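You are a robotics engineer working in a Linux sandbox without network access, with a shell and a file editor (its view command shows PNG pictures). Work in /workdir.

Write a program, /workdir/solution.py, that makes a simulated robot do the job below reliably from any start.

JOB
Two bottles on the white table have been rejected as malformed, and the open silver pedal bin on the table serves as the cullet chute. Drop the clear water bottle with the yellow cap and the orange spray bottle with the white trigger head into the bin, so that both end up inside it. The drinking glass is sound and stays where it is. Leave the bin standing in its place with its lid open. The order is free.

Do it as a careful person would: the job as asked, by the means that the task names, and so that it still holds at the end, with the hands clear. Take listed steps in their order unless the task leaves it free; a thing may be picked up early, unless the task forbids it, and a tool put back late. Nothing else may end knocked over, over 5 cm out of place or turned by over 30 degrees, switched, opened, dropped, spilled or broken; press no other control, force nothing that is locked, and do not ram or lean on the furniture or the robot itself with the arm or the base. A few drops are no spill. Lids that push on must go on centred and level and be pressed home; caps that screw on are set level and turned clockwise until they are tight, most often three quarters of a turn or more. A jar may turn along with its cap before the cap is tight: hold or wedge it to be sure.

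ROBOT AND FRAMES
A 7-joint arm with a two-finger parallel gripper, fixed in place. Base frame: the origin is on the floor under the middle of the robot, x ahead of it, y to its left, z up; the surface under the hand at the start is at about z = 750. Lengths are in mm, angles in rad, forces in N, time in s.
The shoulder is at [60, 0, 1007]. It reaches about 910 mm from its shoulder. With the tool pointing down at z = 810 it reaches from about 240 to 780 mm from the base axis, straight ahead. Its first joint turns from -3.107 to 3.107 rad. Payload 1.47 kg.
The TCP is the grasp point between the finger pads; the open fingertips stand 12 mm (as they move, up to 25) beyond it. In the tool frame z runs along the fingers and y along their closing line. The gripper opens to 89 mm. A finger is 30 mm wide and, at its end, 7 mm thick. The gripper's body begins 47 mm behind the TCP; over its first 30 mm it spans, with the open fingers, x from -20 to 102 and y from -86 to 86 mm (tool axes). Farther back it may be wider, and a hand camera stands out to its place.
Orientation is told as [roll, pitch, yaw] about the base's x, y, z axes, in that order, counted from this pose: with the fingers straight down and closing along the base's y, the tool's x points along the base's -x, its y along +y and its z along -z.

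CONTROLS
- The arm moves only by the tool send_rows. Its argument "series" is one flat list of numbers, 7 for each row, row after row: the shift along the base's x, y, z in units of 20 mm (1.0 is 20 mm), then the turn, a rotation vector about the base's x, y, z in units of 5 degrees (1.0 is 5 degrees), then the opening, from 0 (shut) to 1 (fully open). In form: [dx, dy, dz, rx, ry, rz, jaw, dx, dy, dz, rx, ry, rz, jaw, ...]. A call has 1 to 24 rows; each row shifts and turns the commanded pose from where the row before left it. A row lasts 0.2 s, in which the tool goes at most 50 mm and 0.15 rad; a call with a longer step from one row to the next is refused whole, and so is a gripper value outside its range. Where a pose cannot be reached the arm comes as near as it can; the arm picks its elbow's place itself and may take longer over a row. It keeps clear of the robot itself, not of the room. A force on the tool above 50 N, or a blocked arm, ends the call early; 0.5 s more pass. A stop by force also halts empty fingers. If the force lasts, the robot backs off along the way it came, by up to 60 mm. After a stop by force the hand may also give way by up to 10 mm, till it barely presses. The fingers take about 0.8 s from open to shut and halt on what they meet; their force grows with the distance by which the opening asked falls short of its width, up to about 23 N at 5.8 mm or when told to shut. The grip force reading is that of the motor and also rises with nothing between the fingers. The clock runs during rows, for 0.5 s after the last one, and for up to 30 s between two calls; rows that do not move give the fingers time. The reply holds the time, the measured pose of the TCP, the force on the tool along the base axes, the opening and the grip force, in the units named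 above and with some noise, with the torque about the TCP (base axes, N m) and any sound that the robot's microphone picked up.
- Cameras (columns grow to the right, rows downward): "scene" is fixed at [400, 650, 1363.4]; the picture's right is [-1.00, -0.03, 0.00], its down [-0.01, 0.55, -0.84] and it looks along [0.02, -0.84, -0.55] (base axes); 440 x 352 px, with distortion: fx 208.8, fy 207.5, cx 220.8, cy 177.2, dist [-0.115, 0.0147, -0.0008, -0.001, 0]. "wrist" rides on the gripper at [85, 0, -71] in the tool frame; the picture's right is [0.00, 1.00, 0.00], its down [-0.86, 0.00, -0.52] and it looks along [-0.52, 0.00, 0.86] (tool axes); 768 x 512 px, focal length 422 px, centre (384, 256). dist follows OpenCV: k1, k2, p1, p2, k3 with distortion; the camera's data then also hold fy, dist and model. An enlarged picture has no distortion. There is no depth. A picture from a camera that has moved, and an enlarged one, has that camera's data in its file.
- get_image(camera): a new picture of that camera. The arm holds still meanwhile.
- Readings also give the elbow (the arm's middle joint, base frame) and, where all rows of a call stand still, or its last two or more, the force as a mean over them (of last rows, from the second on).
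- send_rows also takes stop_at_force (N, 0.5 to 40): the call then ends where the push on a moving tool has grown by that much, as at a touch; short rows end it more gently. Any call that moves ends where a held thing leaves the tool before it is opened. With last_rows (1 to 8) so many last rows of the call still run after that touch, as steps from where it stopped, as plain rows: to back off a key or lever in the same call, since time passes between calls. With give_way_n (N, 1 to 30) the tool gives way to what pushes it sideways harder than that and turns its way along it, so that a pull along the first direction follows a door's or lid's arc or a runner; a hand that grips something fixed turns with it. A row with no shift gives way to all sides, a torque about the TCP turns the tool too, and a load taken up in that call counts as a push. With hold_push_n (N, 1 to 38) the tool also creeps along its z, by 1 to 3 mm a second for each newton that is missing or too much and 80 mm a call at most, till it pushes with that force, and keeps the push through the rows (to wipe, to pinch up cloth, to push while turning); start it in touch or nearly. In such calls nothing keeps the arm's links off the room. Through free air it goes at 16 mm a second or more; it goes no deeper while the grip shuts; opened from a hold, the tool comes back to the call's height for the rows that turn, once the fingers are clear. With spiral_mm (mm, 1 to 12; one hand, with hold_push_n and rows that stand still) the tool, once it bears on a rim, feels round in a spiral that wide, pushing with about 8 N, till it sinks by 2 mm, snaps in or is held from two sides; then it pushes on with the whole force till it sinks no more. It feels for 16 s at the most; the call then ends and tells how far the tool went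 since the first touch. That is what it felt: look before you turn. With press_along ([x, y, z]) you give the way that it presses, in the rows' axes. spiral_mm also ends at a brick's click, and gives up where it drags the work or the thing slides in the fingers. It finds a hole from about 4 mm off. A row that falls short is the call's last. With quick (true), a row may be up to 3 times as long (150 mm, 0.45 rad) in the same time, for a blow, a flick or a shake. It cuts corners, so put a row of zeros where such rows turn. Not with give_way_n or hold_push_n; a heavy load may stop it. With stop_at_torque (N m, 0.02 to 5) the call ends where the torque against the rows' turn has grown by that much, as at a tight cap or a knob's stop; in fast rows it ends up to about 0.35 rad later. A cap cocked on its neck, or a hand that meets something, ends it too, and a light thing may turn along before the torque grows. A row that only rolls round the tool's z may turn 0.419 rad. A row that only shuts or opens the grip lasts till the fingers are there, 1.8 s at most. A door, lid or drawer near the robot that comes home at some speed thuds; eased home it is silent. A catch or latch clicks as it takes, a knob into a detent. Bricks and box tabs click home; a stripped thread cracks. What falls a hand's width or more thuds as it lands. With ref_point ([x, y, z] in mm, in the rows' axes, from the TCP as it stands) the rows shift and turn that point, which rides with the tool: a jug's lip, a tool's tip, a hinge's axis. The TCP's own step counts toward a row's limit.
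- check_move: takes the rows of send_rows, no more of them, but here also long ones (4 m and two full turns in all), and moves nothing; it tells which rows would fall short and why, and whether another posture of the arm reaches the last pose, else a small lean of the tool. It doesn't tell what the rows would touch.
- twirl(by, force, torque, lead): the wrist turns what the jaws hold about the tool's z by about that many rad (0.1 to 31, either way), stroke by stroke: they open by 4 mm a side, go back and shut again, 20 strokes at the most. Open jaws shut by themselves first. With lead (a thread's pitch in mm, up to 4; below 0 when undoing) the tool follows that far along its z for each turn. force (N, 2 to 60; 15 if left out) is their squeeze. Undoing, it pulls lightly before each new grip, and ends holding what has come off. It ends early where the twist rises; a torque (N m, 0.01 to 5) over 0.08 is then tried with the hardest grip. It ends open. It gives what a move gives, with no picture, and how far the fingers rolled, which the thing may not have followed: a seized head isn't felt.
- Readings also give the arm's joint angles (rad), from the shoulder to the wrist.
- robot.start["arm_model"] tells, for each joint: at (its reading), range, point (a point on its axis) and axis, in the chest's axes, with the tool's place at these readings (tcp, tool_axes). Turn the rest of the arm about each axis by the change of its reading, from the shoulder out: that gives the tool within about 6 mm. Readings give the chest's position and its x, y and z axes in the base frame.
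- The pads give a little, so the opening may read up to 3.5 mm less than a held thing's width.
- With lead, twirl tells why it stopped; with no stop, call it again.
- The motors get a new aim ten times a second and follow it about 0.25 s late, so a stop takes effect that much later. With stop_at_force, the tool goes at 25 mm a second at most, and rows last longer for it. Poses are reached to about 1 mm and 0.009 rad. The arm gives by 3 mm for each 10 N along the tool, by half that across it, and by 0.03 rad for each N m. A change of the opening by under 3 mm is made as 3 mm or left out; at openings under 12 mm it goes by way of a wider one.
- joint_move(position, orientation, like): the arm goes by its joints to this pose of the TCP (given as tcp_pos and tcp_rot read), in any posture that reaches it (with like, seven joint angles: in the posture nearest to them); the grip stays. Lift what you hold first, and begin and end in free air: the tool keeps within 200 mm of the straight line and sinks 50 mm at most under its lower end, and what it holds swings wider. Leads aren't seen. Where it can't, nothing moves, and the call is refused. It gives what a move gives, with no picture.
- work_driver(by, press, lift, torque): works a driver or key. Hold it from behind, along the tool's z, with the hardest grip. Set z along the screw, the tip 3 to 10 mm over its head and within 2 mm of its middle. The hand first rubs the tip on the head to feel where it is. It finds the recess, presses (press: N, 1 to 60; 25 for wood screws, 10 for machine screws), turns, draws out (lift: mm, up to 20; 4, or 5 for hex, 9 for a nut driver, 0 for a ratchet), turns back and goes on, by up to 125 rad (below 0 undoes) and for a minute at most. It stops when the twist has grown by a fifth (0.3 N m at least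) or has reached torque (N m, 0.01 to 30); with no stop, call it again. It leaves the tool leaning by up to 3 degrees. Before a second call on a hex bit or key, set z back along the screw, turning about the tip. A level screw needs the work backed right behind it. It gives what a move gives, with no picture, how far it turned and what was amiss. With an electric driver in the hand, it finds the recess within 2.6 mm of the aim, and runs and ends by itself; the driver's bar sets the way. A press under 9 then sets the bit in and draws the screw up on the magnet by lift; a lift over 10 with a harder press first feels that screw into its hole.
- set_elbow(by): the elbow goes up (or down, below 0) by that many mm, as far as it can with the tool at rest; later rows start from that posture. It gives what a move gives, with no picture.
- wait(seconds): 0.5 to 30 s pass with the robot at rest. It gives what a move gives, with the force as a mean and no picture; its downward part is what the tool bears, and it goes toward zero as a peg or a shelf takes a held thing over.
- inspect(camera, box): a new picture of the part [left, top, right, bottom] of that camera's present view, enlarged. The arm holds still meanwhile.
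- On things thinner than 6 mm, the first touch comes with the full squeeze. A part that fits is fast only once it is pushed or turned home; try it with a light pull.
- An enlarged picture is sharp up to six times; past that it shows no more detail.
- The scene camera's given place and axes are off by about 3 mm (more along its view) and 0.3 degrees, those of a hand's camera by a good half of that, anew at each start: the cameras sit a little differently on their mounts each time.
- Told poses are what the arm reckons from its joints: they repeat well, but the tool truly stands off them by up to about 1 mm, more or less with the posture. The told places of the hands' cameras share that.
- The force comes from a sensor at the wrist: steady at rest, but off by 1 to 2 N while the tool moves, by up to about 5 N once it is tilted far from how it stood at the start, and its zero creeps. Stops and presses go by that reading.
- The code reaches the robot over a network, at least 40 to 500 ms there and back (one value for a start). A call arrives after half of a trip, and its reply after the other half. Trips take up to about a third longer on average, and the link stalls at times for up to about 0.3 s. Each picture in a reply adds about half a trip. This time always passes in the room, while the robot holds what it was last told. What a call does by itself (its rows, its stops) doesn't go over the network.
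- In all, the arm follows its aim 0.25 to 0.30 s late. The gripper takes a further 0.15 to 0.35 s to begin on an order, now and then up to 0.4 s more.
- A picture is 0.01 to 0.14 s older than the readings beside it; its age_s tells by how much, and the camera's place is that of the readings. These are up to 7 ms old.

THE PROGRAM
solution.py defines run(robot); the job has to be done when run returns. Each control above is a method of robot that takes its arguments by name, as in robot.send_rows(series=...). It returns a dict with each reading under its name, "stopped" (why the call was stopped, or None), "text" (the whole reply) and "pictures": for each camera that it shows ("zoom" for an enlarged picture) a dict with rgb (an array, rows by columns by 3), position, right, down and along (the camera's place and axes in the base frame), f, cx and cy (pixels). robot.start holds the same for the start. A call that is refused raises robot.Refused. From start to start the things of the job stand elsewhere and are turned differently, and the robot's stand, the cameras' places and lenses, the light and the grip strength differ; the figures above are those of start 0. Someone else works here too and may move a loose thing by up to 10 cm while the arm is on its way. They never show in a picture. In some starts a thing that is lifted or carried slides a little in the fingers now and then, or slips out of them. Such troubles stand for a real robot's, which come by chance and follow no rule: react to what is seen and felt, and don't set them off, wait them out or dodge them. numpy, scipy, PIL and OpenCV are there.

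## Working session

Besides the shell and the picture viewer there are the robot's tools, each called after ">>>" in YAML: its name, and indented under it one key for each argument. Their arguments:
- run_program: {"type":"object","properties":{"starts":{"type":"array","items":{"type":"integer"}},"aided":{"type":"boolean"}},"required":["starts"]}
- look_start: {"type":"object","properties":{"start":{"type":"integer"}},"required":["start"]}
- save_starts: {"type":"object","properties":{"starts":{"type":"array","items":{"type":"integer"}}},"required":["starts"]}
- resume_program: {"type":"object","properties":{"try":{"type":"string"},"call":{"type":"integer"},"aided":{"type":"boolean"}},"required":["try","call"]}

Start 0 reads:
clock: 0.0
tcp_pos: [297.5, 118.9, 1285.9]
tcp_rot: [0.0, 0.0, -0.002]
force: [0.0, 0.0, 0.0]
wrist_torque: [0.0, 0.0, 0.0]
grip_width: 88.8
finger_force: 0.1
joint angles: [1.203, -0.478, -0.387, 1.459, -0.206, 2.119, -2.395]
elbow: [45.0, -92.9, 1290.0]
chest position: [0.0, 0.0, 1006.9]
chest axes: [[1.0, -0.0002, 0.0], [0.0002, 1.0, 0.0], [0.0, 0.0, 1.0]]
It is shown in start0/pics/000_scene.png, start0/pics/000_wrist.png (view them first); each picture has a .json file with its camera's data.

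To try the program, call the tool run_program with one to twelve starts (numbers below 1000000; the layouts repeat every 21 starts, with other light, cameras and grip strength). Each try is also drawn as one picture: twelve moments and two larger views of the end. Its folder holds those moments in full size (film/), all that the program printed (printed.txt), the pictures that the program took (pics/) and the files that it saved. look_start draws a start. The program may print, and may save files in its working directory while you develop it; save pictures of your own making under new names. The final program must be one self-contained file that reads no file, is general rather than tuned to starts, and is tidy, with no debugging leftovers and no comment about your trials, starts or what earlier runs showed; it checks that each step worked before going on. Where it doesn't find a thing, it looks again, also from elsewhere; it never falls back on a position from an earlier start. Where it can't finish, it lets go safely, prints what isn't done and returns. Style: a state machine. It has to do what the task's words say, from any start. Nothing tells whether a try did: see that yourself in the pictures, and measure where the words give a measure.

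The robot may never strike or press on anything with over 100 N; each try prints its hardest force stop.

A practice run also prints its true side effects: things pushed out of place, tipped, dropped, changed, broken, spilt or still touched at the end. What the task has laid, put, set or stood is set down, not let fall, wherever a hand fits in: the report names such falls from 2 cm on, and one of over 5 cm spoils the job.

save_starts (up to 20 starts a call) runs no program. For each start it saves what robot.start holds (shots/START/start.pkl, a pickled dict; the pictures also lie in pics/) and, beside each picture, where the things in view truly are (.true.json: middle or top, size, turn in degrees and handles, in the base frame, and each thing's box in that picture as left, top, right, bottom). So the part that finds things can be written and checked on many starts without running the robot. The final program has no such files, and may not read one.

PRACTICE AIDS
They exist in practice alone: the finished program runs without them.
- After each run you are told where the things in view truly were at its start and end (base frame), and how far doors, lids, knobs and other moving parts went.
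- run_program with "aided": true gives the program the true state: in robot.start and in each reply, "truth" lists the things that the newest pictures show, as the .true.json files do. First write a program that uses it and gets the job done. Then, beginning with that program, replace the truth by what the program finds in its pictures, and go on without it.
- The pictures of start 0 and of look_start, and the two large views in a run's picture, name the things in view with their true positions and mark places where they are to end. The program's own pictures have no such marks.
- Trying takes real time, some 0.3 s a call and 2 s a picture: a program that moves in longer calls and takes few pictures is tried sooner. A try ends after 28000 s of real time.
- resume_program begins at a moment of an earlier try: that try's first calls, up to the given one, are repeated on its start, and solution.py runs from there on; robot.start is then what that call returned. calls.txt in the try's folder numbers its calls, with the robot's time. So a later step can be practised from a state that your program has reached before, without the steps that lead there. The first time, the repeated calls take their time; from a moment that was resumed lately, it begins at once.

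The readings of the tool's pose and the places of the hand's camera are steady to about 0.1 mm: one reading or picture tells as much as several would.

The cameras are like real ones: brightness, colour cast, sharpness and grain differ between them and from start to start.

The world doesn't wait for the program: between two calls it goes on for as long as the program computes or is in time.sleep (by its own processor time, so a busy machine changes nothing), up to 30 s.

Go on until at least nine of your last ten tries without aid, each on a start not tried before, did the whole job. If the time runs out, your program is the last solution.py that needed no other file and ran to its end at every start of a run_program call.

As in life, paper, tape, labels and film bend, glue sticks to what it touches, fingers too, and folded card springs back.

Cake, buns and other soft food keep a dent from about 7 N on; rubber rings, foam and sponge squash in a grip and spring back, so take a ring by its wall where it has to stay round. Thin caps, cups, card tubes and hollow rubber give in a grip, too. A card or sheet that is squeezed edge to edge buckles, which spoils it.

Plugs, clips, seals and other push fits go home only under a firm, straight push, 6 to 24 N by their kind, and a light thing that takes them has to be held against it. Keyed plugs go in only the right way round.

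```bash
cd /workdir; ls -laR . | head -50; cat start0/pics/*.json
```

```text
.:
total 16
drwxr-xr-x  4 agent agent 4096 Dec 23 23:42 .
drwxr-xr-x 22 root  root  4096 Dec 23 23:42 ..
drwxr-xr-x  2 agent agent 4096 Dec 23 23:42 pics
drwxr-xr-x  3 agent agent 4096 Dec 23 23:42 start0

./pics:
total 8
drwxr-xr-x 2 agent agent 4096 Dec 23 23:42 .
drwxr-xr-x 4 agent agent 4096 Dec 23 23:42 ..

./start0:
total 12
drwxr-xr-x 3 agent agent 4096 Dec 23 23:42 .
drwxr-xr-x 4 agent agent 4096 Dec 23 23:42 ..
drwxr-xr-x 2 agent agent 4096 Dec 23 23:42 pics

./start0/pics:
total 780
drwxr-xr-x 2 agent agent   4096 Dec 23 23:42 .
drwxr-xr-x 3 agent agent   4096 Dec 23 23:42 ..
-rw-r--r-- 1 agent agent    274 Jan  1  1970 000_scene.json
-rw-r--r-- 1 agent agent 198705 Jan  1  1970 000_scene.png
-rw-r--r-- 1 agent agent    194 Jan  1  1970 000_wrist.json
-rw-r--r-- 1 agent agent 577884 Jan  1  1970 000_wrist.png
{"position": [400.0, 650.0, 1363.4], "right": [-0.9996, -0.0269, 0.0], "down": [-0.0147, 0.5468, -0.8371], "along": [0.0225, -0.8368, -0.547], "f": 208.8, "cx": 220.8, "cy": 177.2, "fy": 207.5, "dist": [-0.115, 0.0147, -0.0008, -0.001, 0], "model": "radial", "age_s": 0.091}{"position": [212.6, 117.8, 1357.1], "right": [0.0021, 1.0, -0.0004], "down": [0.8555, -0.0016, 0.5179], "along": [0.5179, -0.0014, -0.8555], "f": 422.3, "cx": 384.0, "cy": 256.0, "age_s": 0.11}
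```

View /workdir/start0/pics/000_scene.png

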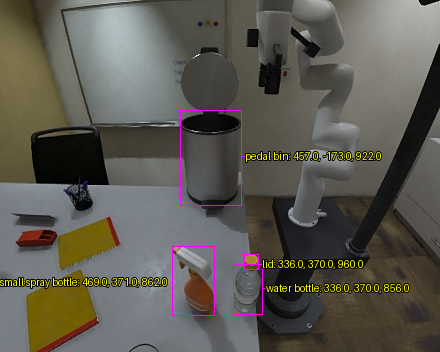

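View /workdir/start0/pics/000_wrist.png

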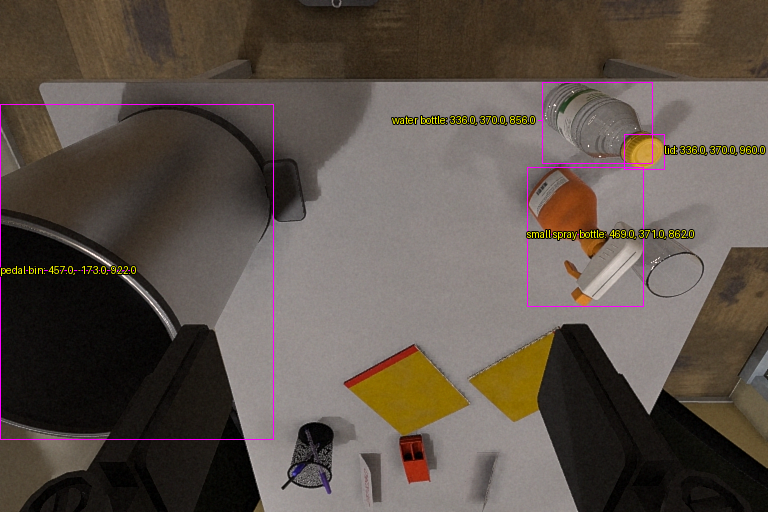

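>>> save_starts:
  starts: [0,1,2,3,4,5,6,7,8,9,10,11,12,13,14,15,16,17,18,19]

```text
shots/0: start.pkl, pics/000_scene.true.json, pics/000_wrist.true.json
start 1: the simulator could not run this start; take another
shots/2: start.pkl, pics/000_scene.true.json, pics/000_wrist.true.json
shots/3: start.pkl, pics/000_scene.true.json, pics/000_wrist.true.json
shots/4: start.pkl, pics/000_scene.true.json, pics/000_wrist.true.json
shots/5: start.pkl, pics/000_scene.true.json, pics/000_wrist.true.json
shots/6: start.pkl, pics/000_scene.true.json, pics/000_wrist.true.json
shots/7: start.pkl, pics/000_scene.true.json, pics/000_wrist.true.json
shots/8: start.pkl, pics/000_scene.true.json, pics/000_wrist.true.json
shots/9: start.pkl, pics/000_scene.true.json, pics/000_wrist.true.json
shots/10: start.pkl, pics/000_scene.true.json, pics/000_wrist.true.json
shots/11: start.pkl, pics/000_scene.true.json, pics/000_wrist.true.json
shots/12: start.pkl, pics/000_scene.true.json, pics/000_wrist.true.json
shots/13: start.pkl, pics/000_scene.true.json, pics/000_wrist.true.json
shots/14: start.pkl, pics/000_scene.true.json, pics/000_wrist.true.json
shots/15: start.pkl, pics/000_scene.true.json, pics/000_wrist.true.json
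shots/16: start.pkl, pics/000_scene.true.json, pics/000_wrist.true.json
shots/17: start.pkl, pics/000_scene.true.json, pics/000_wrist.true.json
shots/18: start.pkl, pics/000_scene.true.json, pics/000_wrist.true.json
shots/19: start.pkl, pics/000_scene.true.json, pics/000_wrist.true.json
```

```bash
cd /workdir; ls -R shots/0; cat shots/0/pics/*.true.json; python3 -c "
import pickle
s=pickle.load(open('shots/0/start.pkl','rb'))
for k,v in s.items():
    if k=='pictures':
        for c,p in v.items(): print(c,{a:(b if a!='rgb' else b.shape) for a,b in p.items()})
    else: print(k,v)
"; python3 -V; pip list 2>/dev/null; nproc; free -g
```

```text
shots/0:
pics
start.pkl

shots/0/pics:
000_scene.json
000_scene.png
000_scene.true.json
000_wrist.json
000_wrist.png
000_wrist.true.json
{"time_s": 0.0, "things": [{"name": "water bottle", "centre": [336.0, 370.0, 856.0], "size": [64.0, 64.0, 213.0], "yaw": -82.0, "tilt": 0, "foot_top_z": [750.0, 963.0], "box": [233, 264, 262, 314]}, {"name": "pedal bin", "centre": [457.0, -173.0, 922.0], "size": [250.0, 250.0, 345.0], "yaw": -176.0, "tilt": 0, "foot_top_z": [750.0, 1095.0], "box": [180, 110, 241, 205]}, {"name": "small spray bottle", "centre": [469.0, 371.0, 862.0], "size": [99.0, 52.0, 225.0], "yaw": 149.0, "tilt": 0, "foot_top_z": [750.0, 975.0], "box": [172, 246, 214, 315]}, {"name": "lid", "centre": [336.0, 370.0, 960.0], "size": [32.0, 32.0, 13.0], "yaw": -82.0, "tilt": 0, "foot_top_z": [953.0, 966.0], "box": [244, 254, 258, 269]}]}{"time_s": 0.0, "things": [{"name": "water bottle", "centre": [336.0, 370.0, 856.0], "size": [64.0, 64.0, 213.0], "yaw": -82.0, "tilt": 0, "foot_top_z": [750.0, 963.0], "box": [542, 82, 652, 163]}, {"name": "pedal bin", "centre": [457.0, -173.0, 922.0], "size": [250.0, 250.0, 345.0], "yaw": -176.0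, "tilt": 0, "foot_top_z": [750.0, 1095.0], "box": [0, 104, 273, 439]}, {"name": "small spray bottle", "centre": [469.0, 371.0, 862.0], "size": [99.0, 52.0, 225.0], "yaw": 149.0, "tilt": 0, "foot_top_z": [750.0, 975.0], "box": [527, 167, 643, 306]}, {"name": "lid", "centre": [336.0, 370.0, 960.0], "size": [32.0, 32.0, 13.0], "yaw": -82.0, "tilt": 0, "foot_top_z": [953.0, 966.0], "box": [624, 134, 664, 169]}]}stopped None
text clock: 0.0
tcp_pos: [297.5, 118.9, 1285.9]
tcp_rot: [0.0, 0.0, -0.002]
force: [0.0, 0.0, 0.0]
wrist_torque: [0.0, 0.0, 0.0]
grip_width: 88.8
finger_force: 0.1
joint angles: [1.203, -0.478, -0.387, 1.459, -0.206, 2.119, -2.395]
elbow: [45.0, -92.9, 1290.0]
chest position: [0.0, 0.0, 1006.9]
chest axes: [[1.0, -0.0002, 0.0], [0.0002, 1.0, 0.0], [0.0, 0.0, 1.0]]
clock 0.0
tcp_pos [297.5, 118.9, 1285.9]
tcp_rot [0.0, 0.0, -0.002]
force [0.0, 0.0, 0.0]
wrist_torque [0.0, 0.0, 0.0]
grip_width 88.8
finger_force 0.1
joint angles [1.203, -0.478, -0.387, 1.459, -0.206, 2.119, -2.395]
elbow [45.0, -92.9, 1290.0]
chest position [0.0, 0.0, 1006.9]
chest axes [[1.0, -0.0002, 0.0], [0.0002, 1.0, 0.0], [0.0, 0.0, 1.0]]
scene {'position': array([ 400. ,  650. , 1363.4]), 'right': array([-0.9996, -0.0269,  0.    ]), 'down': array([-0.0147,  0.5468, -0.8371]), 'along': array([ 0.0225, -0.8368, -0.547 ]), 'f': 208.8, 'cx': 220.8, 'cy': 177.2, 'fy': 207.5, 'dist': array([-0.115 ,  0.0147, -0.0008, -0.001 ,  0.    ]), 'model': 'radial', 'age_s': 0.091, 'rgb': (352, 440, 3)}
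wrist {'position': array([ 212.6,  117.8, 1357.1]), 'right': array([ 2.1e-03,  1.0e+00, -4.0e-04]), 'down': array([ 0.8555, -0.0016,  0.5179]), 'along': array([ 0.5179, -0.0014, -0.8555]), 'f': 422.3, 'cx': 384.0, 'cy': 256.0, 'age_s': 0.11, 'rgb': (512, 768, 3)}
arm_model {'at': [1.20201, -0.47787, -0.38764, 1.45997, -0.20508, 2.11953, -2.39407], 'range': [[-3.05433, 3.05433], [-2.02458, 2.05949], [-3.05433, 3.05433], [-0.05236, 3.15905], [-3.05433, 3.05433], [-1.65806, 3.10669], [-3.05433, 3.05433]], 'point': [[60.0, 0.0, 0.0], [60.0, 0.0, 0.0], [11.4, -125.7, 260.2], [45.5, -92.6, 282.5], [241.8, 67.4, 525.8], [241.8, 67.4, 525.8], [297.6, 118.9, 428.8]], 'axis': [[0.0, 0.0, 1.0], [-0.9328, 0.3604, 0.0], [-0.1657, -0.429, 0.888], [-0.7426, 0.6468, 0.1739], [0.6266, 0.5792, 0.5214], [-0.6788, 0.7343, 0.0001], [-0.0003, -0.0001, -1.0]], 'slides': [False, False, False, False, False, False, False], 'tcp': [297.5, 118.9, 279.0], 'tool_axes': [[-1.0, 0.0014, 0.0003], [0.0014, 1.0, -0.0001], [-0.0003, -0.0001, -1.0]]}
Python 3.13.15
2
               total        used        free      shared  buff/cache   available
Mem:               3           0           3           0           0           3
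Swap:              0           0           0
```

>>> save_starts:
  starts: [20,21,22,23,24,25,26,27,28,29,30,31,32,33,34,35,36,37,38,39]

```text
shots/20: start.pkl, pics/000_scene.true.json, pics/000_wrist.true.json
shots/21: start.pkl, pics/000_scene.true.json, pics/000_wrist.true.json
start 22: the simulator could not run this start; take another
shots/23: start.pkl, pics/000_scene.true.json, pics/000_wrist.true.json
shots/24: start.pkl, pics/000_scene.true.json, pics/000_wrist.true.json
shots/25: start.pkl, pics/000_scene.true.json, pics/000_wrist.true.json
shots/26: start.pkl, pics/000_scene.true.json, pics/000_wrist.true.json
shots/27: start.pkl, pics/000_scene.true.json, pics/000_wrist.true.json
shots/28: start.pkl, pics/000_scene.true.json, pics/000_wrist.true.json
shots/29: start.pkl, pics/000_scene.true.json, pics/000_wrist.true.json
shots/30: start.pkl, pics/000_scene.true.json, pics/000_wrist.true.json
shots/31: start.pkl, pics/000_scene.true.json, pics/000_wrist.true.json
shots/32: start.pkl, pics/000_scene.true.json, pics/000_wrist.true.json
shots/33: start.pkl, pics/000_scene.true.json, pics/000_wrist.true.json
shots/34: start.pkl, pics/000_scene.true.json, pics/000_wrist.true.json
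shots/35: start.pkl, pics/000_scene.true.json, pics/000_wrist.true.json
shots/36: start.pkl, pics/000_scene.true.json, pics/000_wrist.true.json
shots/37: start.pkl, pics/000_scene.true.json, pics/000_wrist.true.json
shots/38: start.pkl, pics/000_scene.true.json, pics/000_wrist.true.json
shots/39: start.pkl, pics/000_scene.true.json, pics/000_wrist.true.json
```

```bash
cd /workdir; mkdir -p dev; cat > dev/tab.py <<'E'
import pickle,json,glob,os,numpy as np
from PIL import Image
ids=sorted(int(os.path.basename(d)) for d in glob.glob('shots/*') if os.path.exists(d+'/start.pkl'))
for i in ids:
    s=pickle.load(open(f'shots/{i}/start.pkl','rb'))
    T={}
    for c in('scene','wrist'):
        for t in json.load(open(f'shots/{i}/pics/000_{c}.true.json'))['things']: T[t['name']]=t
    print(i,s['tcp_pos'],s['tcp_rot'],s['chest position'],s['arm_model']['point'][0],s['pictures']['scene']['position'],s['pictures']['scene']['f'],s['pictures']['wrist']['f'])
    for n,t in T.items(): print('    ',n,t['centre'],t['size'],t['yaw'],t['foot_top_z'])
E
python3 dev/tab.py; python3 -c "import cv2,scipy,numpy;print(cv2.__version__,scipy.__version__,numpy.__version__)"; python3 -c "import torch"; python3 -c "import sklearn"; python3 -c "import matplotlib"; which gcc g++ cc
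```

```text
0 [297.5, 118.9, 1285.9] [0.0, 0.0, -0.002] [0.0, 0.0, 1006.9] [60.0, 0.0, 0.0] [ 400.   650.  1363.4] 208.8 422.3
     water bottle [336.0, 370.0, 856.0] [64.0, 64.0, 213.0] -82.0 [750.0, 963.0]
     pedal bin [457.0, -173.0, 922.0] [250.0, 250.0, 345.0] -176.0 [750.0, 1095.0]
     small spray bottle [469.0, 371.0, 862.0] [99.0, 52.0, 225.0] 149.0 [750.0, 975.0]
     lid [336.0, 370.0, 960.0] [32.0, 32.0, 13.0] -82.0 [953.0, 966.0]
2 [187.9, 259.6, 1330.7] [0.0, -0.002, 0.0] [0.1, -0.0, 1006.9] [60.0, 0.0, 0.0] [  50.   500.  1523.4] 236.0 422.3
     water bottle [496.0, 454.0, 856.0] [64.0, 64.0, 213.0] 135.0 [750.0, 963.0]
     pedal bin [532.0, 19.0, 922.0] [250.0, 250.0, 345.0] 86.0 [750.0, 1095.0]
     small spray bottle [455.0, 636.0, 862.0] [99.0, 52.0, 225.0] -128.0 [750.0, 975.0]
4.12.0 1.16.1 2.3.5Traceback (most recent call last):
  File "/workdir/dev/tab.py", line 10, in <module>
    for n,t in T.items(): print('    ',n,t['centre'],t['size'],t['yaw'],t['foot_top_z'])
                                                     ~^^^^^^^^
KeyError: 'size'
Traceback (most recent call last):
  File "<string>", line 1, in <module>
    import torch
ModuleNotFoundError: No module named 'torch'
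Traceback (most recent call last):
  File "<string>", line 1, in <module>
    import sklearn
ModuleNotFoundError: No module named 'sklearn'
Traceback (most recent call last):
  File "<string>", line 1, in <module>
    import matplotlib
ModuleNotFoundError: No module named 'matplotlib'
which: no gcc in (/usr/local/sbin:/usr/local/bin:/usr/sbin:/usr/bin:/sbin:/bin)
which: no g++ in (/usr/local/sbin:/usr/local/bin:/usr/sbin:/usr/bin:/sbin:/bin)
which: no cc in (/usr/local/sbin:/usr/local/bin:/usr/sbin:/usr/bin:/sbin:/bin)
```

```bash
cd /workdir; cat > dev/mont.py <<'E'
import sys,pickle,numpy as np,cv2,os
def mont(ims,cols,out,scale=1):
    ims=[cv2.resize(i,None,fx=scale,fy=scale,interpolation=cv2.INTER_AREA if scale<1 else cv2.INTER_CUBIC) for i in ims]
    h=max(i.shape[0] for i in ims);w=max(i.shape[1] for i in ims)
    rows=(len(ims)+cols-1)//cols
    M=np.zeros((rows*h,cols*w,3),np.uint8)
    for k,i in enumerate(ims): M[k//cols*h:k//cols*h+i.shape[0],k%cols*w:k%cols*w+i.shape[1]]=i
    cv2.imwrite(out,M[...,::-1])
if __name__=='__main__':
  for c,cols,sc in(('scene',4,1),('wrist',4,.62)):
    ims=[]
    for i in range(21):
        if not os.path.exists(f'shots/{i}/start.pkl'): continue
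        s=pickle.load(open(f'shots/{i}/start.pkl','rb'))
        im=s['pictures'][c]['rgb'].copy(); cv2.putText(im,str(i),(5,30),0,1,(0,255,0),2); ims.append(im)
    mont(ims,cols,f'dev/m_{c}.png',sc)
E
python3 dev/mont.py
```

```text
(no output)
```

View /workdir/dev/m_scene.png

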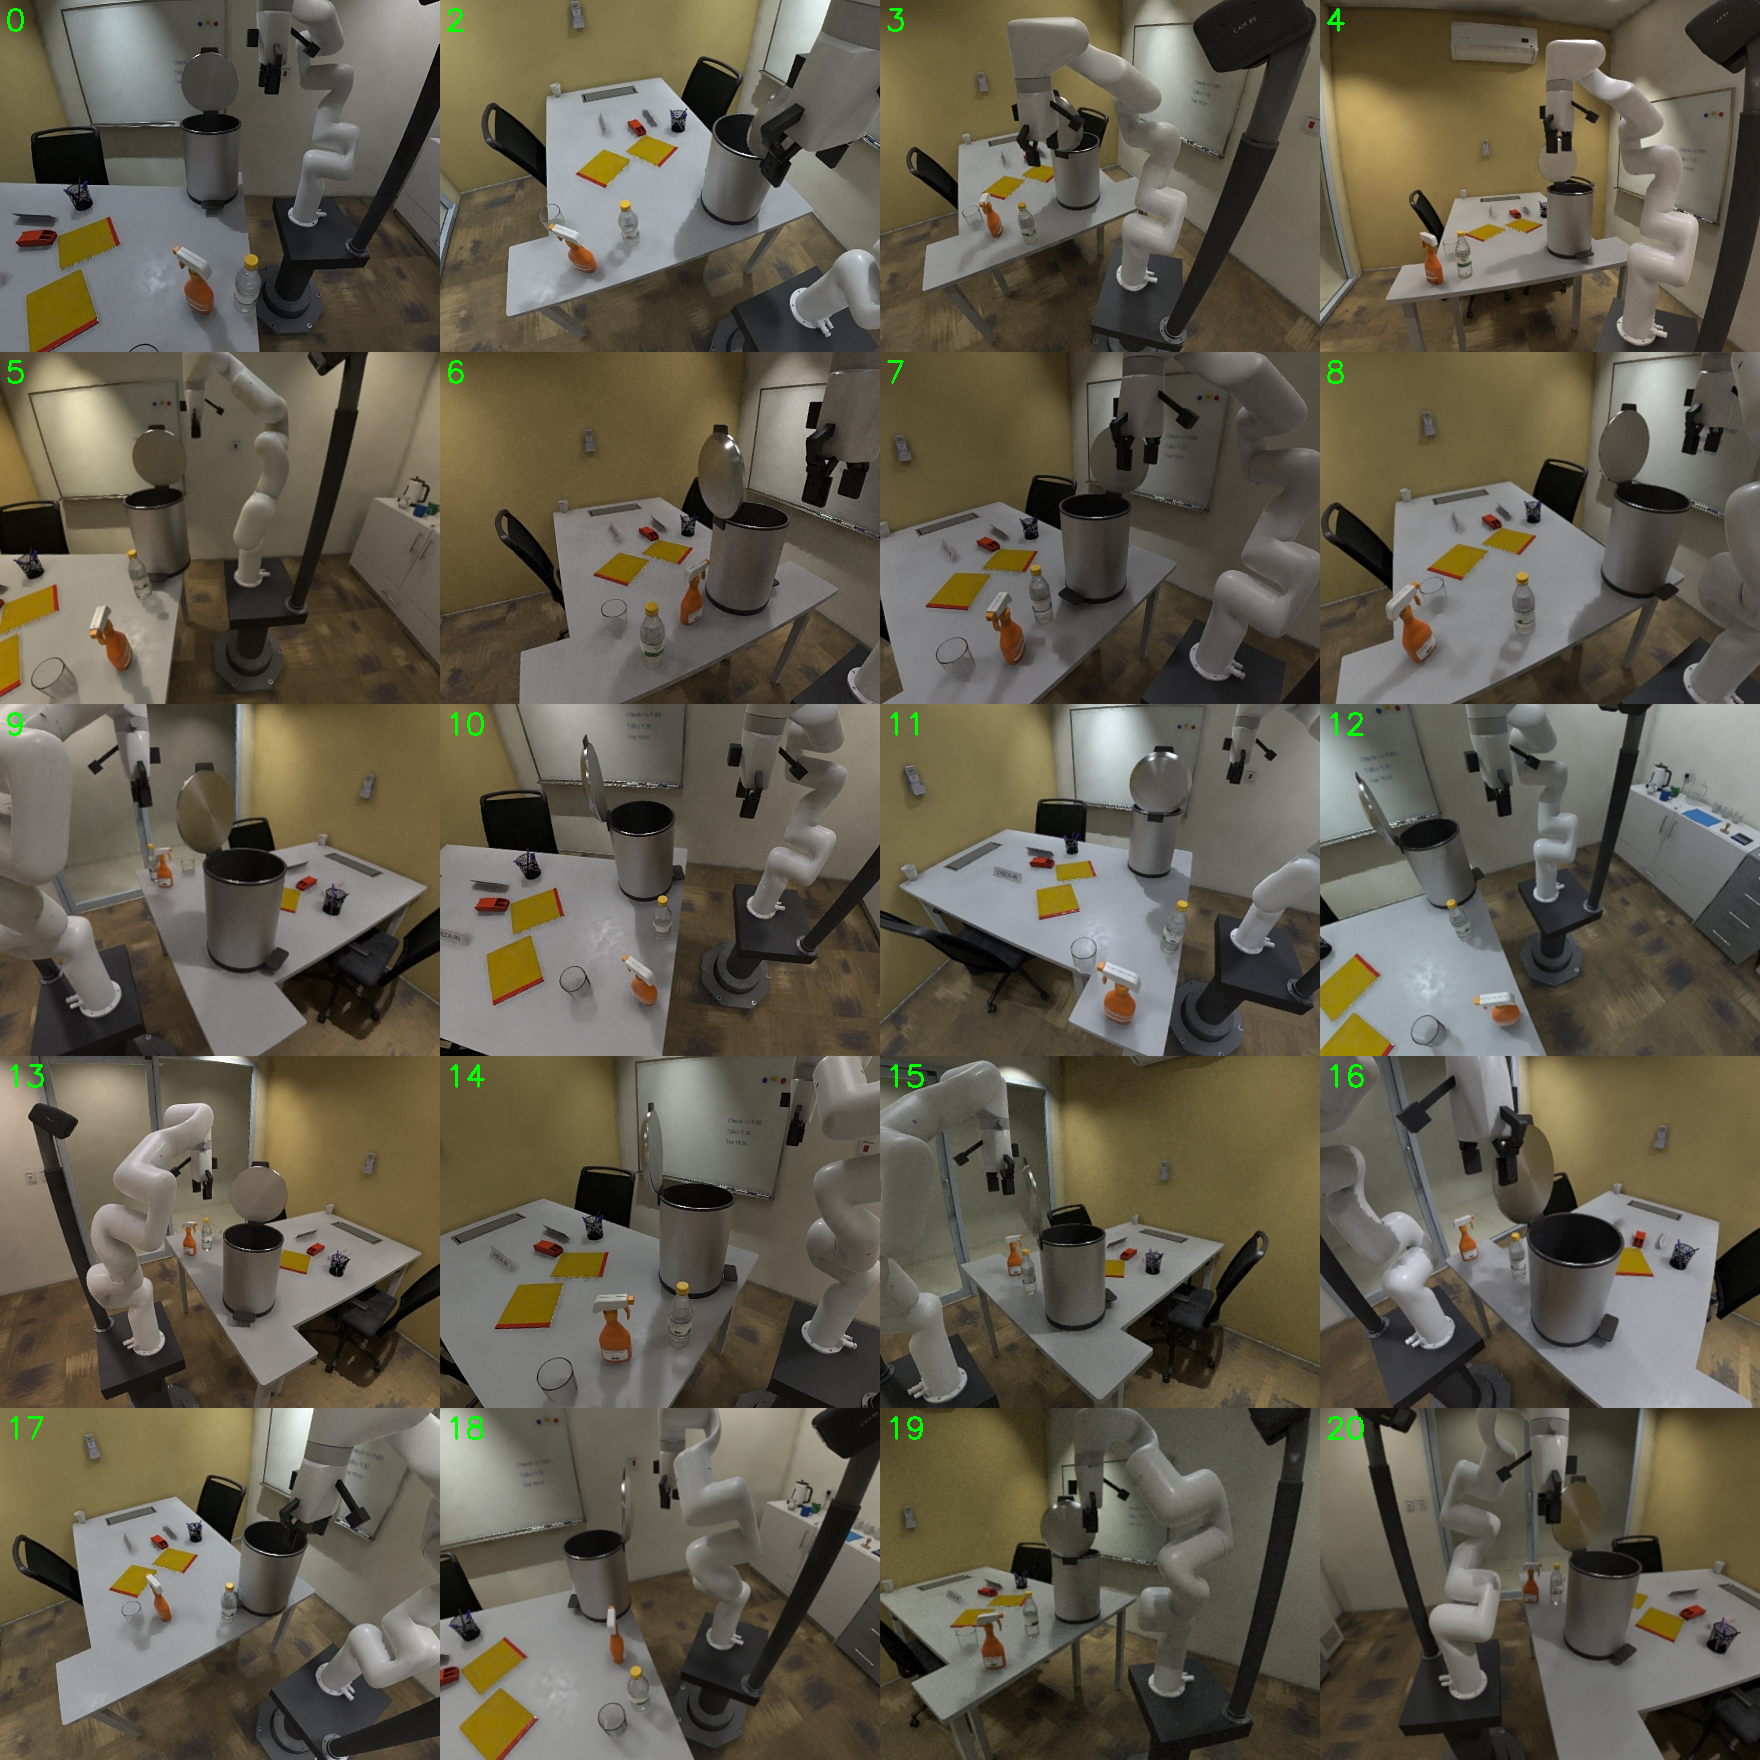

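View /workdir/dev/m_wrist.png

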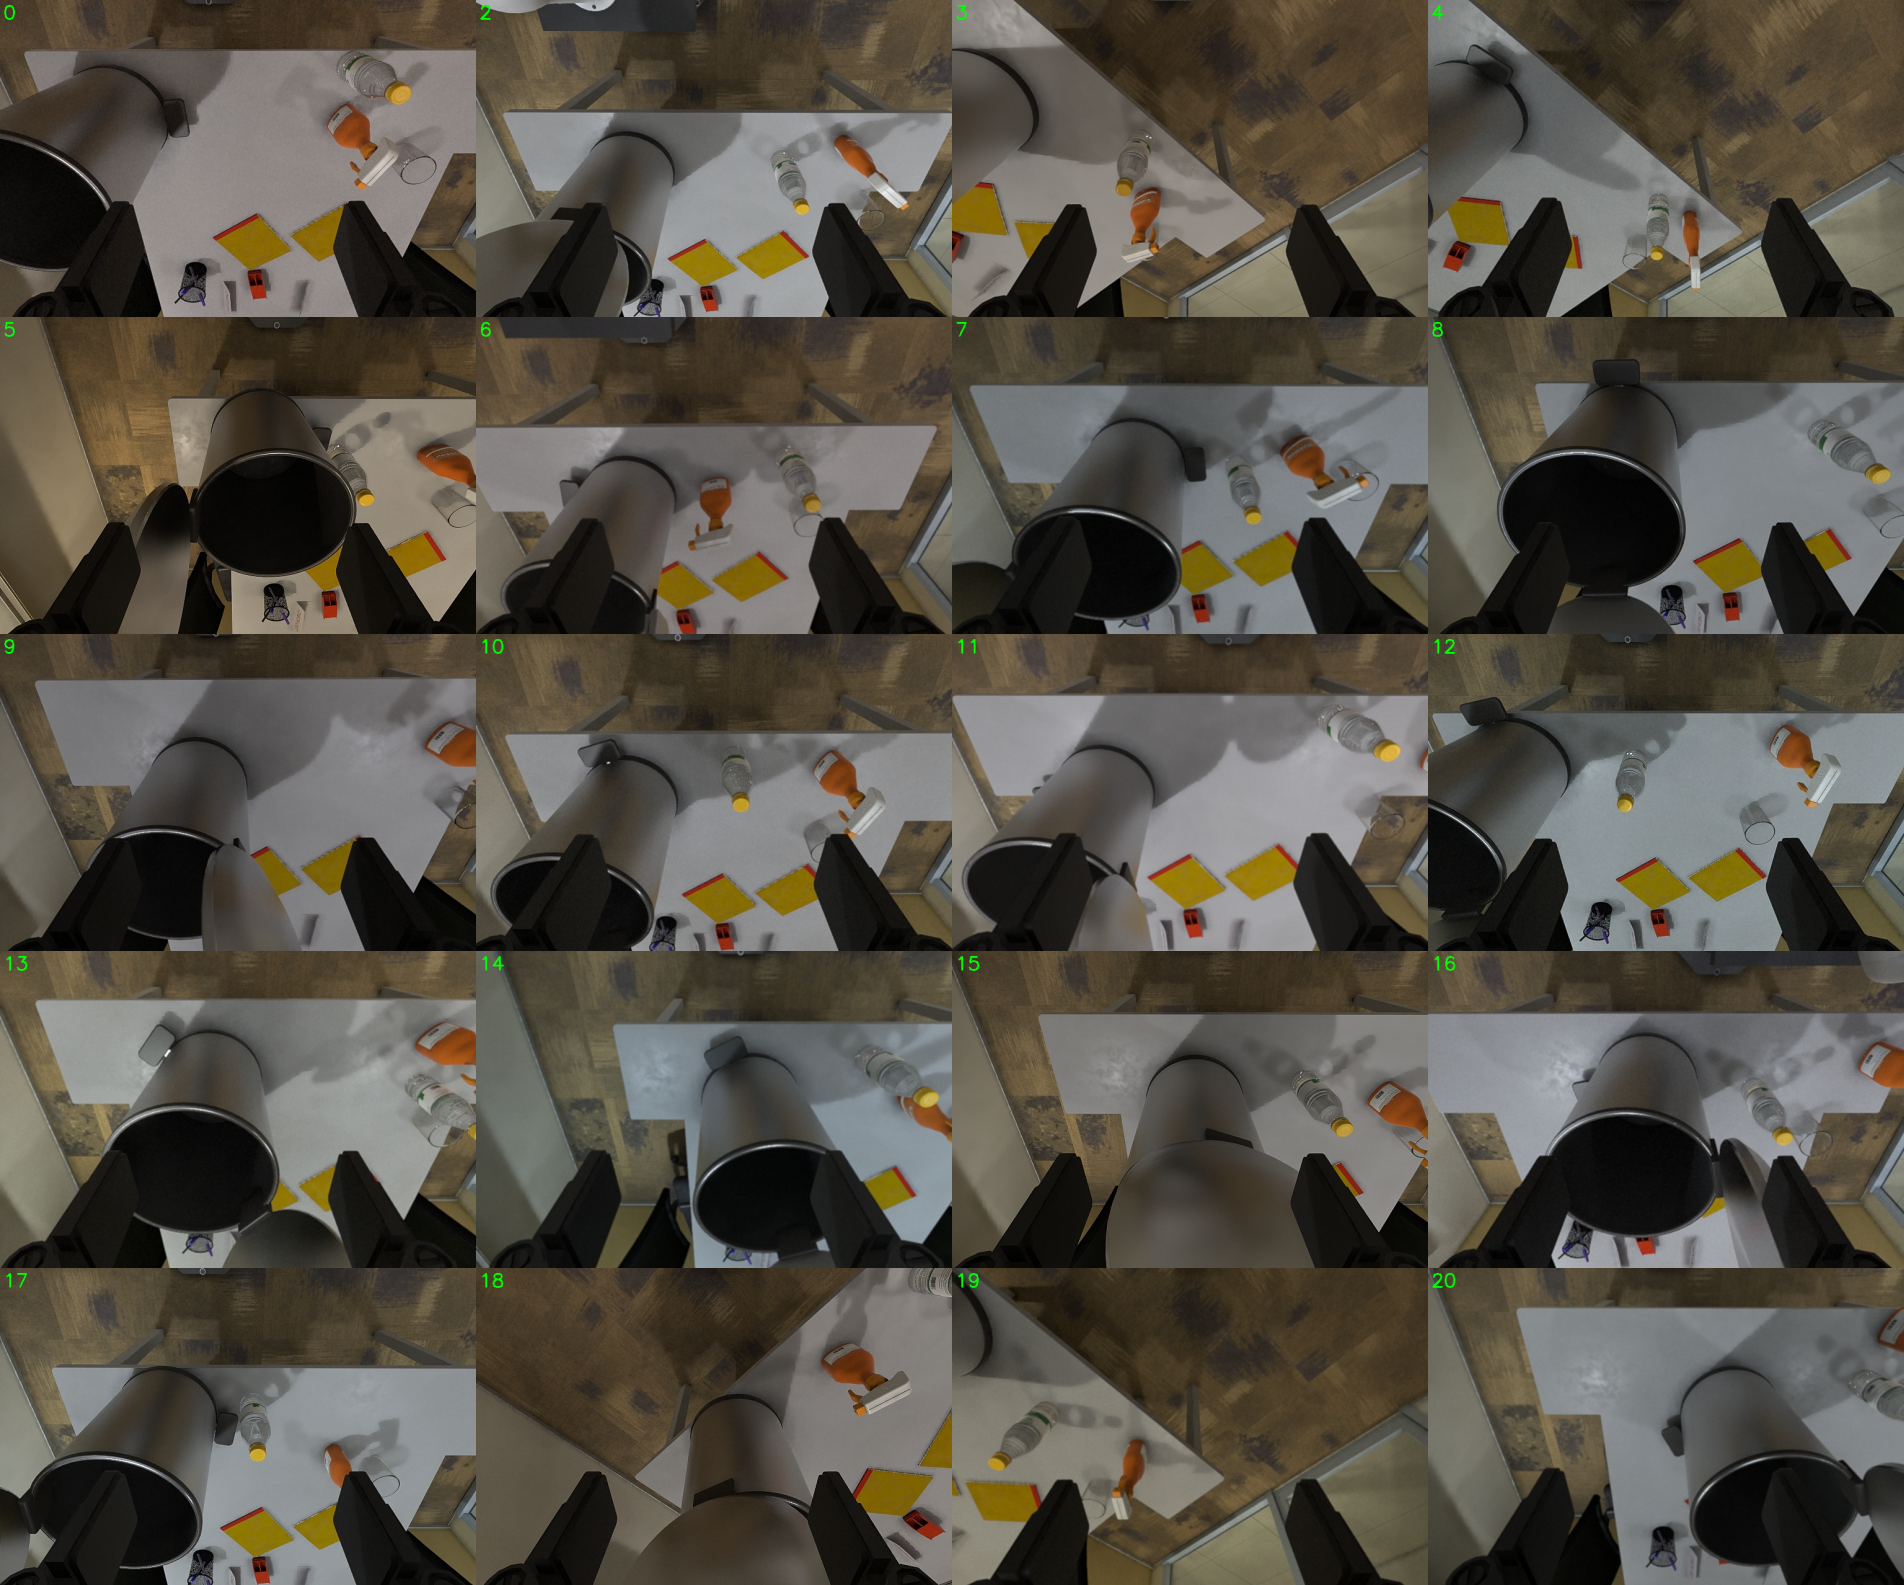

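```bash
cd /workdir; cat > dev/tab.py <<'E'
import pickle,json,glob,os,numpy as np
ids=sorted(int(os.path.basename(d)) for d in glob.glob('shots/*') if os.path.exists(d+'/start.pkl'))
seen=set()
for i in sorted(ids,key=lambda i:(i%21,i)):
    s=pickle.load(open(f'shots/{i}/start.pkl','rb'))
    T={}
    for c in('scene','wrist'):
        for t in json.load(open(f'shots/{i}/pics/000_{c}.true.json'))['things']: T[t['name']]=t
    print(i,np.round(s['tcp_pos']),s['tcp_rot'][2],s['chest position'][2],s['pictures']['scene']['position'].round(),s['joint angles'] if i<21 else '')
    o=''
    for n,t in sorted(T.items()):
        if n not in seen: seen.add(n); print('NEW',t)
        if n=='lid': continue
        o+=f"  {n[:5]}{n[-3:]} {[int(x) for x in t.get('centre',[])]} {t.get('yaw')}"
    print(o)
E
python3 dev/tab.py
```

```text
0 [ 298.  119. 1286.] -0.002 1006.9 [ 400.  650. 1363.] [1.203, -0.478, -0.387, 1.459, -0.206, 2.119, -2.395]
NEW {'name': 'lid', 'centre': [336.0, 370.0, 960.0], 'size': [32.0, 32.0, 13.0], 'yaw': -82.0, 'tilt': 0, 'foot_top_z': [953.0, 966.0], 'box': [624, 134, 664, 169]}
NEW {'name': 'pedal bin', 'centre': [457.0, -173.0, 922.0], 'size': [250.0, 250.0, 345.0], 'yaw': -176.0, 'tilt': 0, 'foot_top_z': [750.0, 1095.0], 'box': [0, 104, 273, 439]}
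NEW {'name': 'small spray bottle', 'centre': [469.0, 371.0, 862.0], 'size': [99.0, 52.0, 225.0], 'yaw': 149.0, 'tilt': 0, 'foot_top_z': [750.0, 975.0], 'box': [527, 167, 643, 306]}
NEW {'name': 'water bottle', 'centre': [336.0, 370.0, 856.0], 'size': [64.0, 64.0, 213.0], 'yaw': -82.0, 'tilt': 0, 'foot_top_z': [750.0, 963.0], 'box': [542, 82, 652, 163]}
  pedalbin [457, -173, 922] -176.0  smalltle [469, 371, 862] 149.0  watertle [336, 370, 856] -82.0
21 [ 313.   70. 1286.] 0.0 1007.1 [ 400.  650. 1363.] 
NEW {'name': 'pedal bin lid', 'centre': [467.0, -321.0, 1224.0], 'handles': [[467.0, -318.0, 1360.0]], 'moves': 'turns', 'axis': [1.0, 0.07, 0.0], 'pivot': [465.0, -298.0, 1099.0], 'now': 94.0, 'shut_open': [0.0, 94.0]}
  pedalbin [457, -173, 922] -176.0  pedallid [467, -321, 1224] None  smalltle [469, 371, 862] 149.0  watertle [336, 370, 856] -81.0
2 [ 188.  260. 1331.] 0.0 1006.9 [  50.  500. 1523.] [1.157, -0.204, -0.03, 1.108, -0.009, 2.238, -2.021]
  pedalbin [532, 19, 922] 86.0  pedallid [384, 30, 1224] None  smalltle [455, 636, 862] -128.0  watertle [496, 454, 856] 135.0
23 [ 296.  122. 1311.] -0.002 1006.9 [  50.  650. 1363.] 
  pedalbin [532, 19, 922] 86.0  pedallid [384, 30, 1224] None  smalltle [455, 636, 862] -129.0  watertle [496, 454, 856] 135.0
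3 [ 312.   73. 1286.] 0.001 1007.3 [  50.  500. 1523.] [1.328, -0.559, -0.497, 1.454, -0.309, 2.166, -2.424]
  pedalbin [436, -420, 922] -9.0  pedallid [458, -274, 1224] None  smalltle [712, -43, 862] -63.0  watertle [532, -54, 856] 146.0
24 [ 303. -102. 1322.] 0.002 1007.1 [  50.  500. 1523.] 
  pedalbin [436, -420, 922] -9.0  pedallid [458, -274, 1224] None  smalltle [712, -43, 862] -63.0  watertle [532, -54, 856] 146.0
4 [ 311.   77. 1331.] 0.0 1007.0 [  50.  650. 1363.] [1.354, -0.393, -0.562, 1.164, -0.276, 2.297, -2.499]
  pedalbin [470, -414, 922] -128.0  smalltle [866, 157, 862] -177.0  watertle [779, 53, 856] -125.0
25 [ 281.  154. 1286.] 0.002 1007.1 [ 400.  500. 1523.] 
  pedalbin [470, -414, 922] -128.0  smalltle [866, 157, 862] -177.0  watertle [779, 53, 856] -125.0
5 [ 270. -173. 1329.] -0.001 1007.1 [ 220.  650. 1363.] [-0.461, -0.269, -0.147, 1.171, -0.047, 2.234, 2.512]
  pedalbin [453, -121, 922] 176.0  pedallid [444, -269, 1224] None  smalltle [497, 362, 862] -79.0  watertle [504, 89, 856] 48.0
26 [ 289. -137. 1286.] 0.0 1007.0 [  50.  650. 1363.] 
  pedalbin [453, -121, 922] 176.0  pedallid [444, -269, 1224] None  smalltle [497, 362, 862] -79.0  watertle [504, 89, 856] 48.0
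6 [ 210.  301. 1286.] 0.0 1006.9 [  50.  650. 1363.] [1.058, -0.201, 0.037, 1.288, 0.009, 2.054, -2.044]
  pedalbin [555, 72, 922] -9.0  pedallid [579, 218, 1224] None  smalltle [525, 298, 862] 103.0  watertle [432, 489, 856] -84.0
27 [ 319.   31. 1324.] -0.002 1006.9 [  50.  650. 1363.] 
  pedalbin [555, 72, 922] -9.0  pedallid [579, 218, 1224] None  smalltle [525, 298, 862] 103.0  watertle [432, 489, 856] -84.0
7 [ 305.   98. 1286.] 0.0 1007.1 [  50.  500. 1363.] [1.29, -0.52, -0.452, 1.459, -0.262, 2.14, -2.395]
  pedalbin [552, -38, 922] -174.0  pedallid [568, -185, 1224] None  smalltle [498, 369, 862] -51.0  watertle [555, 221, 856] -2.0
28 [ 286.  144. 1286.] 0.0 1007.1 [  50.  500. 1523.] 
  pedalbin [552, -38, 922] -174.0  pedallid [568, -185, 1224] None  smalltle [498, 369, 862] -51.0  watertle [555, 221, 856] -2.0
8 [ 316.  -55. 1286.] 0.0 1007.0 [  50.  500. 1363.] [-1.597, -0.672, 0.567, 1.435, 0.443, 2.246, 2.299]
  pedalbin [476, -152, 922] -89.0  pedallid [624, -149, 1224] None  smalltle [536, 609, 862] 130.0  watertle [469, 324, 856] 41.0
29 [ 273.  168. 1322.] 0.0 1007.0 [  50. -500. 1523.] 
  pedalbin [476, -152, 922] -89.0  smalltle [536, 609, 862] 130.0  watertle [469, 324, 856] 41.0
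9 [ 308.   91. 1286.] -0.002 1006.9 [ 220. -500. 1363.] [1.328, -0.538, -0.476, 1.457, -0.286, 2.149, -2.389]
  pedalbin [555, -12, 922] 23.0  pedallid [498, 124, 1224] None  smalltle [442, 567, 862] 151.0  watertle [401, 676, 856] -109.0
30 [  73.  312. 1286.] 0.002 1007.0 [  50.  500. 1523.] 
  pedalbin [555, -12, 922] 23.0  smalltle [442, 567, 862] 151.0  watertle [401, 676, 856] -109.0
10 [ 284.  149. 1286.] 0.0 1006.9 [ 400.  650. 1523.] [1.033, -0.429, -0.246, 1.459, -0.119, 2.094, -2.395]
  pedalbin [582, -72, 922] -74.0  smalltle [492, 429, 862] 153.0  watertle [464, 198, 856] -55.0
31 [ 157.  279. 1340.] 0.0 1007.0 [ 400.  650. 1523.] 
  pedalbin [582, -72, 922] -74.0  smalltle [492, 429, 862] 153.0  watertle [464, 198, 856] -55.0
11 [ 270. -172. 1286.] 0.0 1007.1 [ 400.  650. 1363.] [-0.581, -0.4, -0.059, 1.456, -0.026, 2.082, 2.492]
  pedalbin [542, -389, 922] 7.0  pedallid [523, -242, 1224] None  smalltle [453, 430, 862] 179.0  watertle [351, 147, 856] 69.0
32 [ 302.  106. 1286.] 0.0 1007.0 [ 400.  650. 1363.] 
  pedalbin [542, -389, 922] 7.0  pedallid [523, -242, 1224] None  smalltle [453, 430, 862] 179.0  watertle [351, 147, 856] 69.0
12 [ 276.  161. 1315.] 0.002 1007.0 [ 400.  650. 1523.] [0.974, -0.328, -0.197, 1.278, -0.08, 2.187, -2.405]
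  pedalbin [489, -215, 922] -79.0  smalltle [429, 452, 862] 164.0  watertle [476, 82, 856] 25.0
33 [ 303.  105. 1326.] -0.002 1006.8 [  50. -500. 1363.] 
  pedalbin [489, -215, 922] -79.0  smalltle [429, 452, 862] 164.0  watertle [476, 82, 856] 25.0
13 [ 349.   91. 1286.] 0.0 1007.1 [  50. -650. 1523.] [1.321, -0.424, -0.595, 1.368, -0.272, 2.112, -2.519]
  pedalbin [541, 28, 922] -40.0  pedallid [636, 141, 1224] None  smalltle [442, 539, 862] 135.0  watertle [557, 553, 856] 172.0
34 [ 320.    6. 1286.] 0.0 1007.0 [ 220. -650. 1363.] 
  pedalbin [541, 28, 922] -40.0  pedallid [637, 141, 1224] None  smalltle [442, 539, 862] 135.0  watertle [557, 553, 856] 172.0
14 [ 299. -115. 1286.] -0.002 1007.0 [ 220.  650. 1363.] [-2.014, -0.735, 0.585, 1.412, 0.522, 2.304, 1.955]
  pedalbin [546, -26, 922] -64.0  pedallid [679, 38, 1224] None  smalltle [539, 387, 862] 36.0  watertle [432, 253, 856] 80.0
35 [ 307.  -91. 1286.] 0.0 1007.2 [  50.  500. 1523.] 
  pedalbin [546, -26, 922] -64.0  pedallid [679, 38, 1224] None  smalltle [539, 387, 862] 36.0  watertle [432, 253, 856] 80.0
15 [ 320.  -11. 1286.] 0.0 1006.9 [  50. -650. 1363.] [1.04, -0.574, -0.506, 1.457, -0.325, 2.175, -2.724]
  pedalbin [571, 1, 922] 70.0  pedallid [432, 51, 1224] None  smalltle [561, 482, 862] 154.0  watertle [515, 271, 856] 94.0
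36 [ 320.  -18. 1286.] 0.0 1006.9 [ 220.  650. 1523.] 
  pedalbin [571, 1, 922] 70.0  pedallid [432, 51, 1224] None  smalltle [561, 482, 862] 154.0  watertle [515, 271, 856] 94.0
16 [ 224. -230. 1286.] -0.006 1007.0 [  50. -500. 1363.] [-0.951, -0.368, -0.002, 1.435, 0.002, 2.075, 2.194]
  pedalbin [420, -277, 922] 11.0  pedallid [392, -132, 1224] None  smalltle [365, 265, 862] 168.0  watertle [439, -7, 856] 86.0
37 [ 310.   78. 1286.] -0.002 1006.9 [  50. -500. 1363.] 
NEW {'name': 'small spray bottle trigger', 'centre': [395.0, 259.0, 930.0], 'handles': [[402.0, 257.0, 925.0]], 'moves': 'turns', 'axis': [0.21, 0.98, 0.0], 'pivot': [391.0, 260.0, 953.0], 'now': -0.0, 'shut_open': [0.0, 20.0], 'box': [536, 176, 550, 192]}
  pedalbin [420, -277, 922] 11.0  pedallid [392, -132, 1224] None  smalltle [365, 265, 862] 168.0  smallger [395, 259, 930] None  watertle [439, -7, 856] 86.0
17 [ 286.  144. 1286.] -0.002 1006.8 [  50.  500. 1523.] [1.052, -0.435, -0.269, 1.461, -0.129, 2.098, -2.398]
  pedalbin [524, -31, 922] 169.0  pedallid [496, -176, 1224] None  smalltle [671, 421, 862] -170.0  watertle [500, 184, 856] 84.0
38 [ 249.  202. 1316.] -0.002 1007.2 [  50.  650. 1523.] 
  pedalbin [524, -31, 922] 169.0  smalltle [671, 421, 862] -170.0  watertle [500, 184, 856] 84.0
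18 [ 319.  -31. 1285.] -0.002 1007.0 [  50.  650. 1523.] [-1.784, -0.785, 0.569, 1.412, 0.562, 2.351, 2.201]
  pedalbin [625, 30, 922] 120.0  pedallid [497, -45, 1224] None  smalltle [412, 251, 862] 123.0  watertle [242, 390, 856] -98.0
39 [ 318.   41. 1312.] 0.0 1007.1 [  50.  649. 1522.] 
  pedalbin [625, 30, 922] 120.0  pedallid [497, -45, 1224] None  smalltle [412, 251, 862] 123.0  smallger [429, 225, 930] None  watertle [242, 390, 856] -98.0
19 [ 318.  -44. 1286.] 0.002 1006.9 [ 400.  650. 1363.] [-1.859, -0.796, 0.565, 1.405, 0.574, 2.36, 2.131]
  pedalbin [323, -600, 922] -17.0  pedallid [367, -458, 1224] None  smalltle [663, -190, 862] 2.0  watertle [548, -409, 856] -102.0
20 [ 320.  -23. 1286.] 0.0 1007.0 [ 220. -500. 1363.] [-1.89, -0.845, 0.546, 1.393, 0.623, 2.414, 2.128]
  pedalbin [554, 135, 922] 27.0  pedallid [486, 267, 1224] None  smalltle [349, 472, 862] 161.0  watertle [468, 451, 856] -140.0
```

```bash
cd /workdir; cat > dev/k0.py <<'E'
import pickle,glob,numpy as np
from scipy.spatial.transform import Rotation as R
np.set_printoptions(precision=3,suppress=True,linewidth=150)
def T(xyz,rx):
    M=np.eye(4);M[:3,:3]=R.from_euler('x',rx,degrees=True).as_matrix();M[:3,3]=xyz;return M
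J=[T([60,0,1007],0),T([0,0,0],-90),T([0,-293,0],90),T([52.5,0,0],90),T([77.5,-342.5,0],90),T([0,0,0],90),T([76,97,0],-90)]
def fk(q):
    M=np.eye(4);F=[]
    for j,a in zip(J,q):
        Z=np.eye(4);Z[:3,:3]=R.from_euler('z',a).as_matrix();M=M@j@Z;F.append(M)
    return F
if __name__=='__main__':
  for i in (0,2,5,8,14,21,30):
    s=pickle.load(open(f'shots/{i}/start.pkl','rb'));m=s['arm_model']
    F=fk(m['at'])
    print(i,np.array(m['at'])-s['joint angles'])
    print(np.array([np.linalg.norm(f[:3,3]-np.array(p)-s['chest position']) for f,p in zip(F,m['point'])]),np.array([f[:3,2]@a for f,a in zip(F,m['axis'])]))
    print(np.linalg.inv(F[-1])@np.r_[s['tcp_pos'],1], (F[-1][:3,:3].T@np.array(m['tool_axes']).T).ravel())
E
python3 dev/k0.py
```

```text
0 [-0.001  0.    -0.001  0.001  0.001  0.001  0.001]
[ 0.1    0.1    0.082  0.131 77.538 77.538 79.362] [ 1.     1.     1.    -1.     0.976  0.999  0.976]
[ -3.336 -15.04   79.693   1.   ] [ 0.989 -0.026 -0.145  0.05   0.986  0.161  0.139 -0.166  0.976]
2 [-0.001 -0.    -0.     0.     0.    -0.001  0.001]
[  0.141   0.141   0.177   0.128 313.365 313.365 308.224] [ 1.     1.     1.    -1.     0.602  1.     0.602]
[  58.41  -126.335  -77.594    1.   ] [ 0.926  0.149 -0.346  0.16   0.675  0.72   0.341 -0.722  0.602]
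5 [0.001 0.001 0.    0.    0.001 0.    0.   ]
[  0.173   0.173   0.166   0.141 273.252 273.252 268.941] [ 1.     1.     1.    -1.     0.697  0.999  0.698]
[ 94.022  55.033 -55.727   1.   ] [ 0.794 -0.167 -0.584 -0.115  0.903 -0.414  0.597  0.396  0.698]
8 [ 0.001  0.     0.001  0.     0.001  0.001 -0.001]
[ 0.     0.     0.068  0.05  94.856 94.856 92.611] [ 1.     1.     1.    -1.     0.964  0.993  0.968]
[-10.69   33.997  81.959   1.   ] [ 0.99   0.077 -0.117 -0.102  0.969 -0.223  0.097  0.233  0.968]
14 [ 0.     0.001 -0.    -0.001  0.001  0.    -0.   ]
[  0.141   0.141   0.182   0.169 111.365 111.365 106.287] [ 1.     1.     1.    -1.     0.95   0.987  0.957]
[-27.337  38.535  80.081   1.   ] [ 0.993  0.116 -0.022 -0.117  0.95  -0.291 -0.013  0.291  0.957]
21 [-0.001  0.     0.001 -0.001  0.001  0.001  0.   ]
[ 0.141  0.141  0.156  0.175 82.553 82.553 82.721] [ 1.     1.     1.    -1.     0.972  0.997  0.974]
[ -6.107 -24.022  82.142   1.   ] [ 0.989 -0.051 -0.137  0.076  0.981  0.178  0.125 -0.187  0.974]
30 [-0.001  0.001 -0.    -0.001 -0.    -0.     0.   ]
[  0.1     0.1     0.094   0.146 147.677 147.677 154.162] [ 1.     1.     1.    -1.     0.912  1.     0.912]
[  4.088 -23.028   7.624   1.   ] [ 0.999  0.014 -0.029 -0.     0.912  0.41   0.032 -0.41   0.912]
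```

>>> look_start:
  start: 2

```text
clock: 0.0
tcp_pos: [187.9, 259.6, 1330.7]
tcp_rot: [0.0, -0.002, 0.0]
force: [0.0, 0.0, 0.0]
wrist_torque: [0.0, 0.0, 0.0]
grip_width: 88.8
finger_force: 0.0
joint angles: [1.157, -0.204, -0.03, 1.108, -0.009, 2.238, -2.021]
elbow: [57.9, -8.0, 1304.9]
chest position: [0.1, -0.0, 1006.9]
chest axes: [[1.0, 0.0, 0.0], [0.0, 1.0, 0.0], [0.0, 0.0, 1.0]]
pictures: runs/003_start2/pics/000_scene.png, runs/003_start2/pics/000_wrist.png
```

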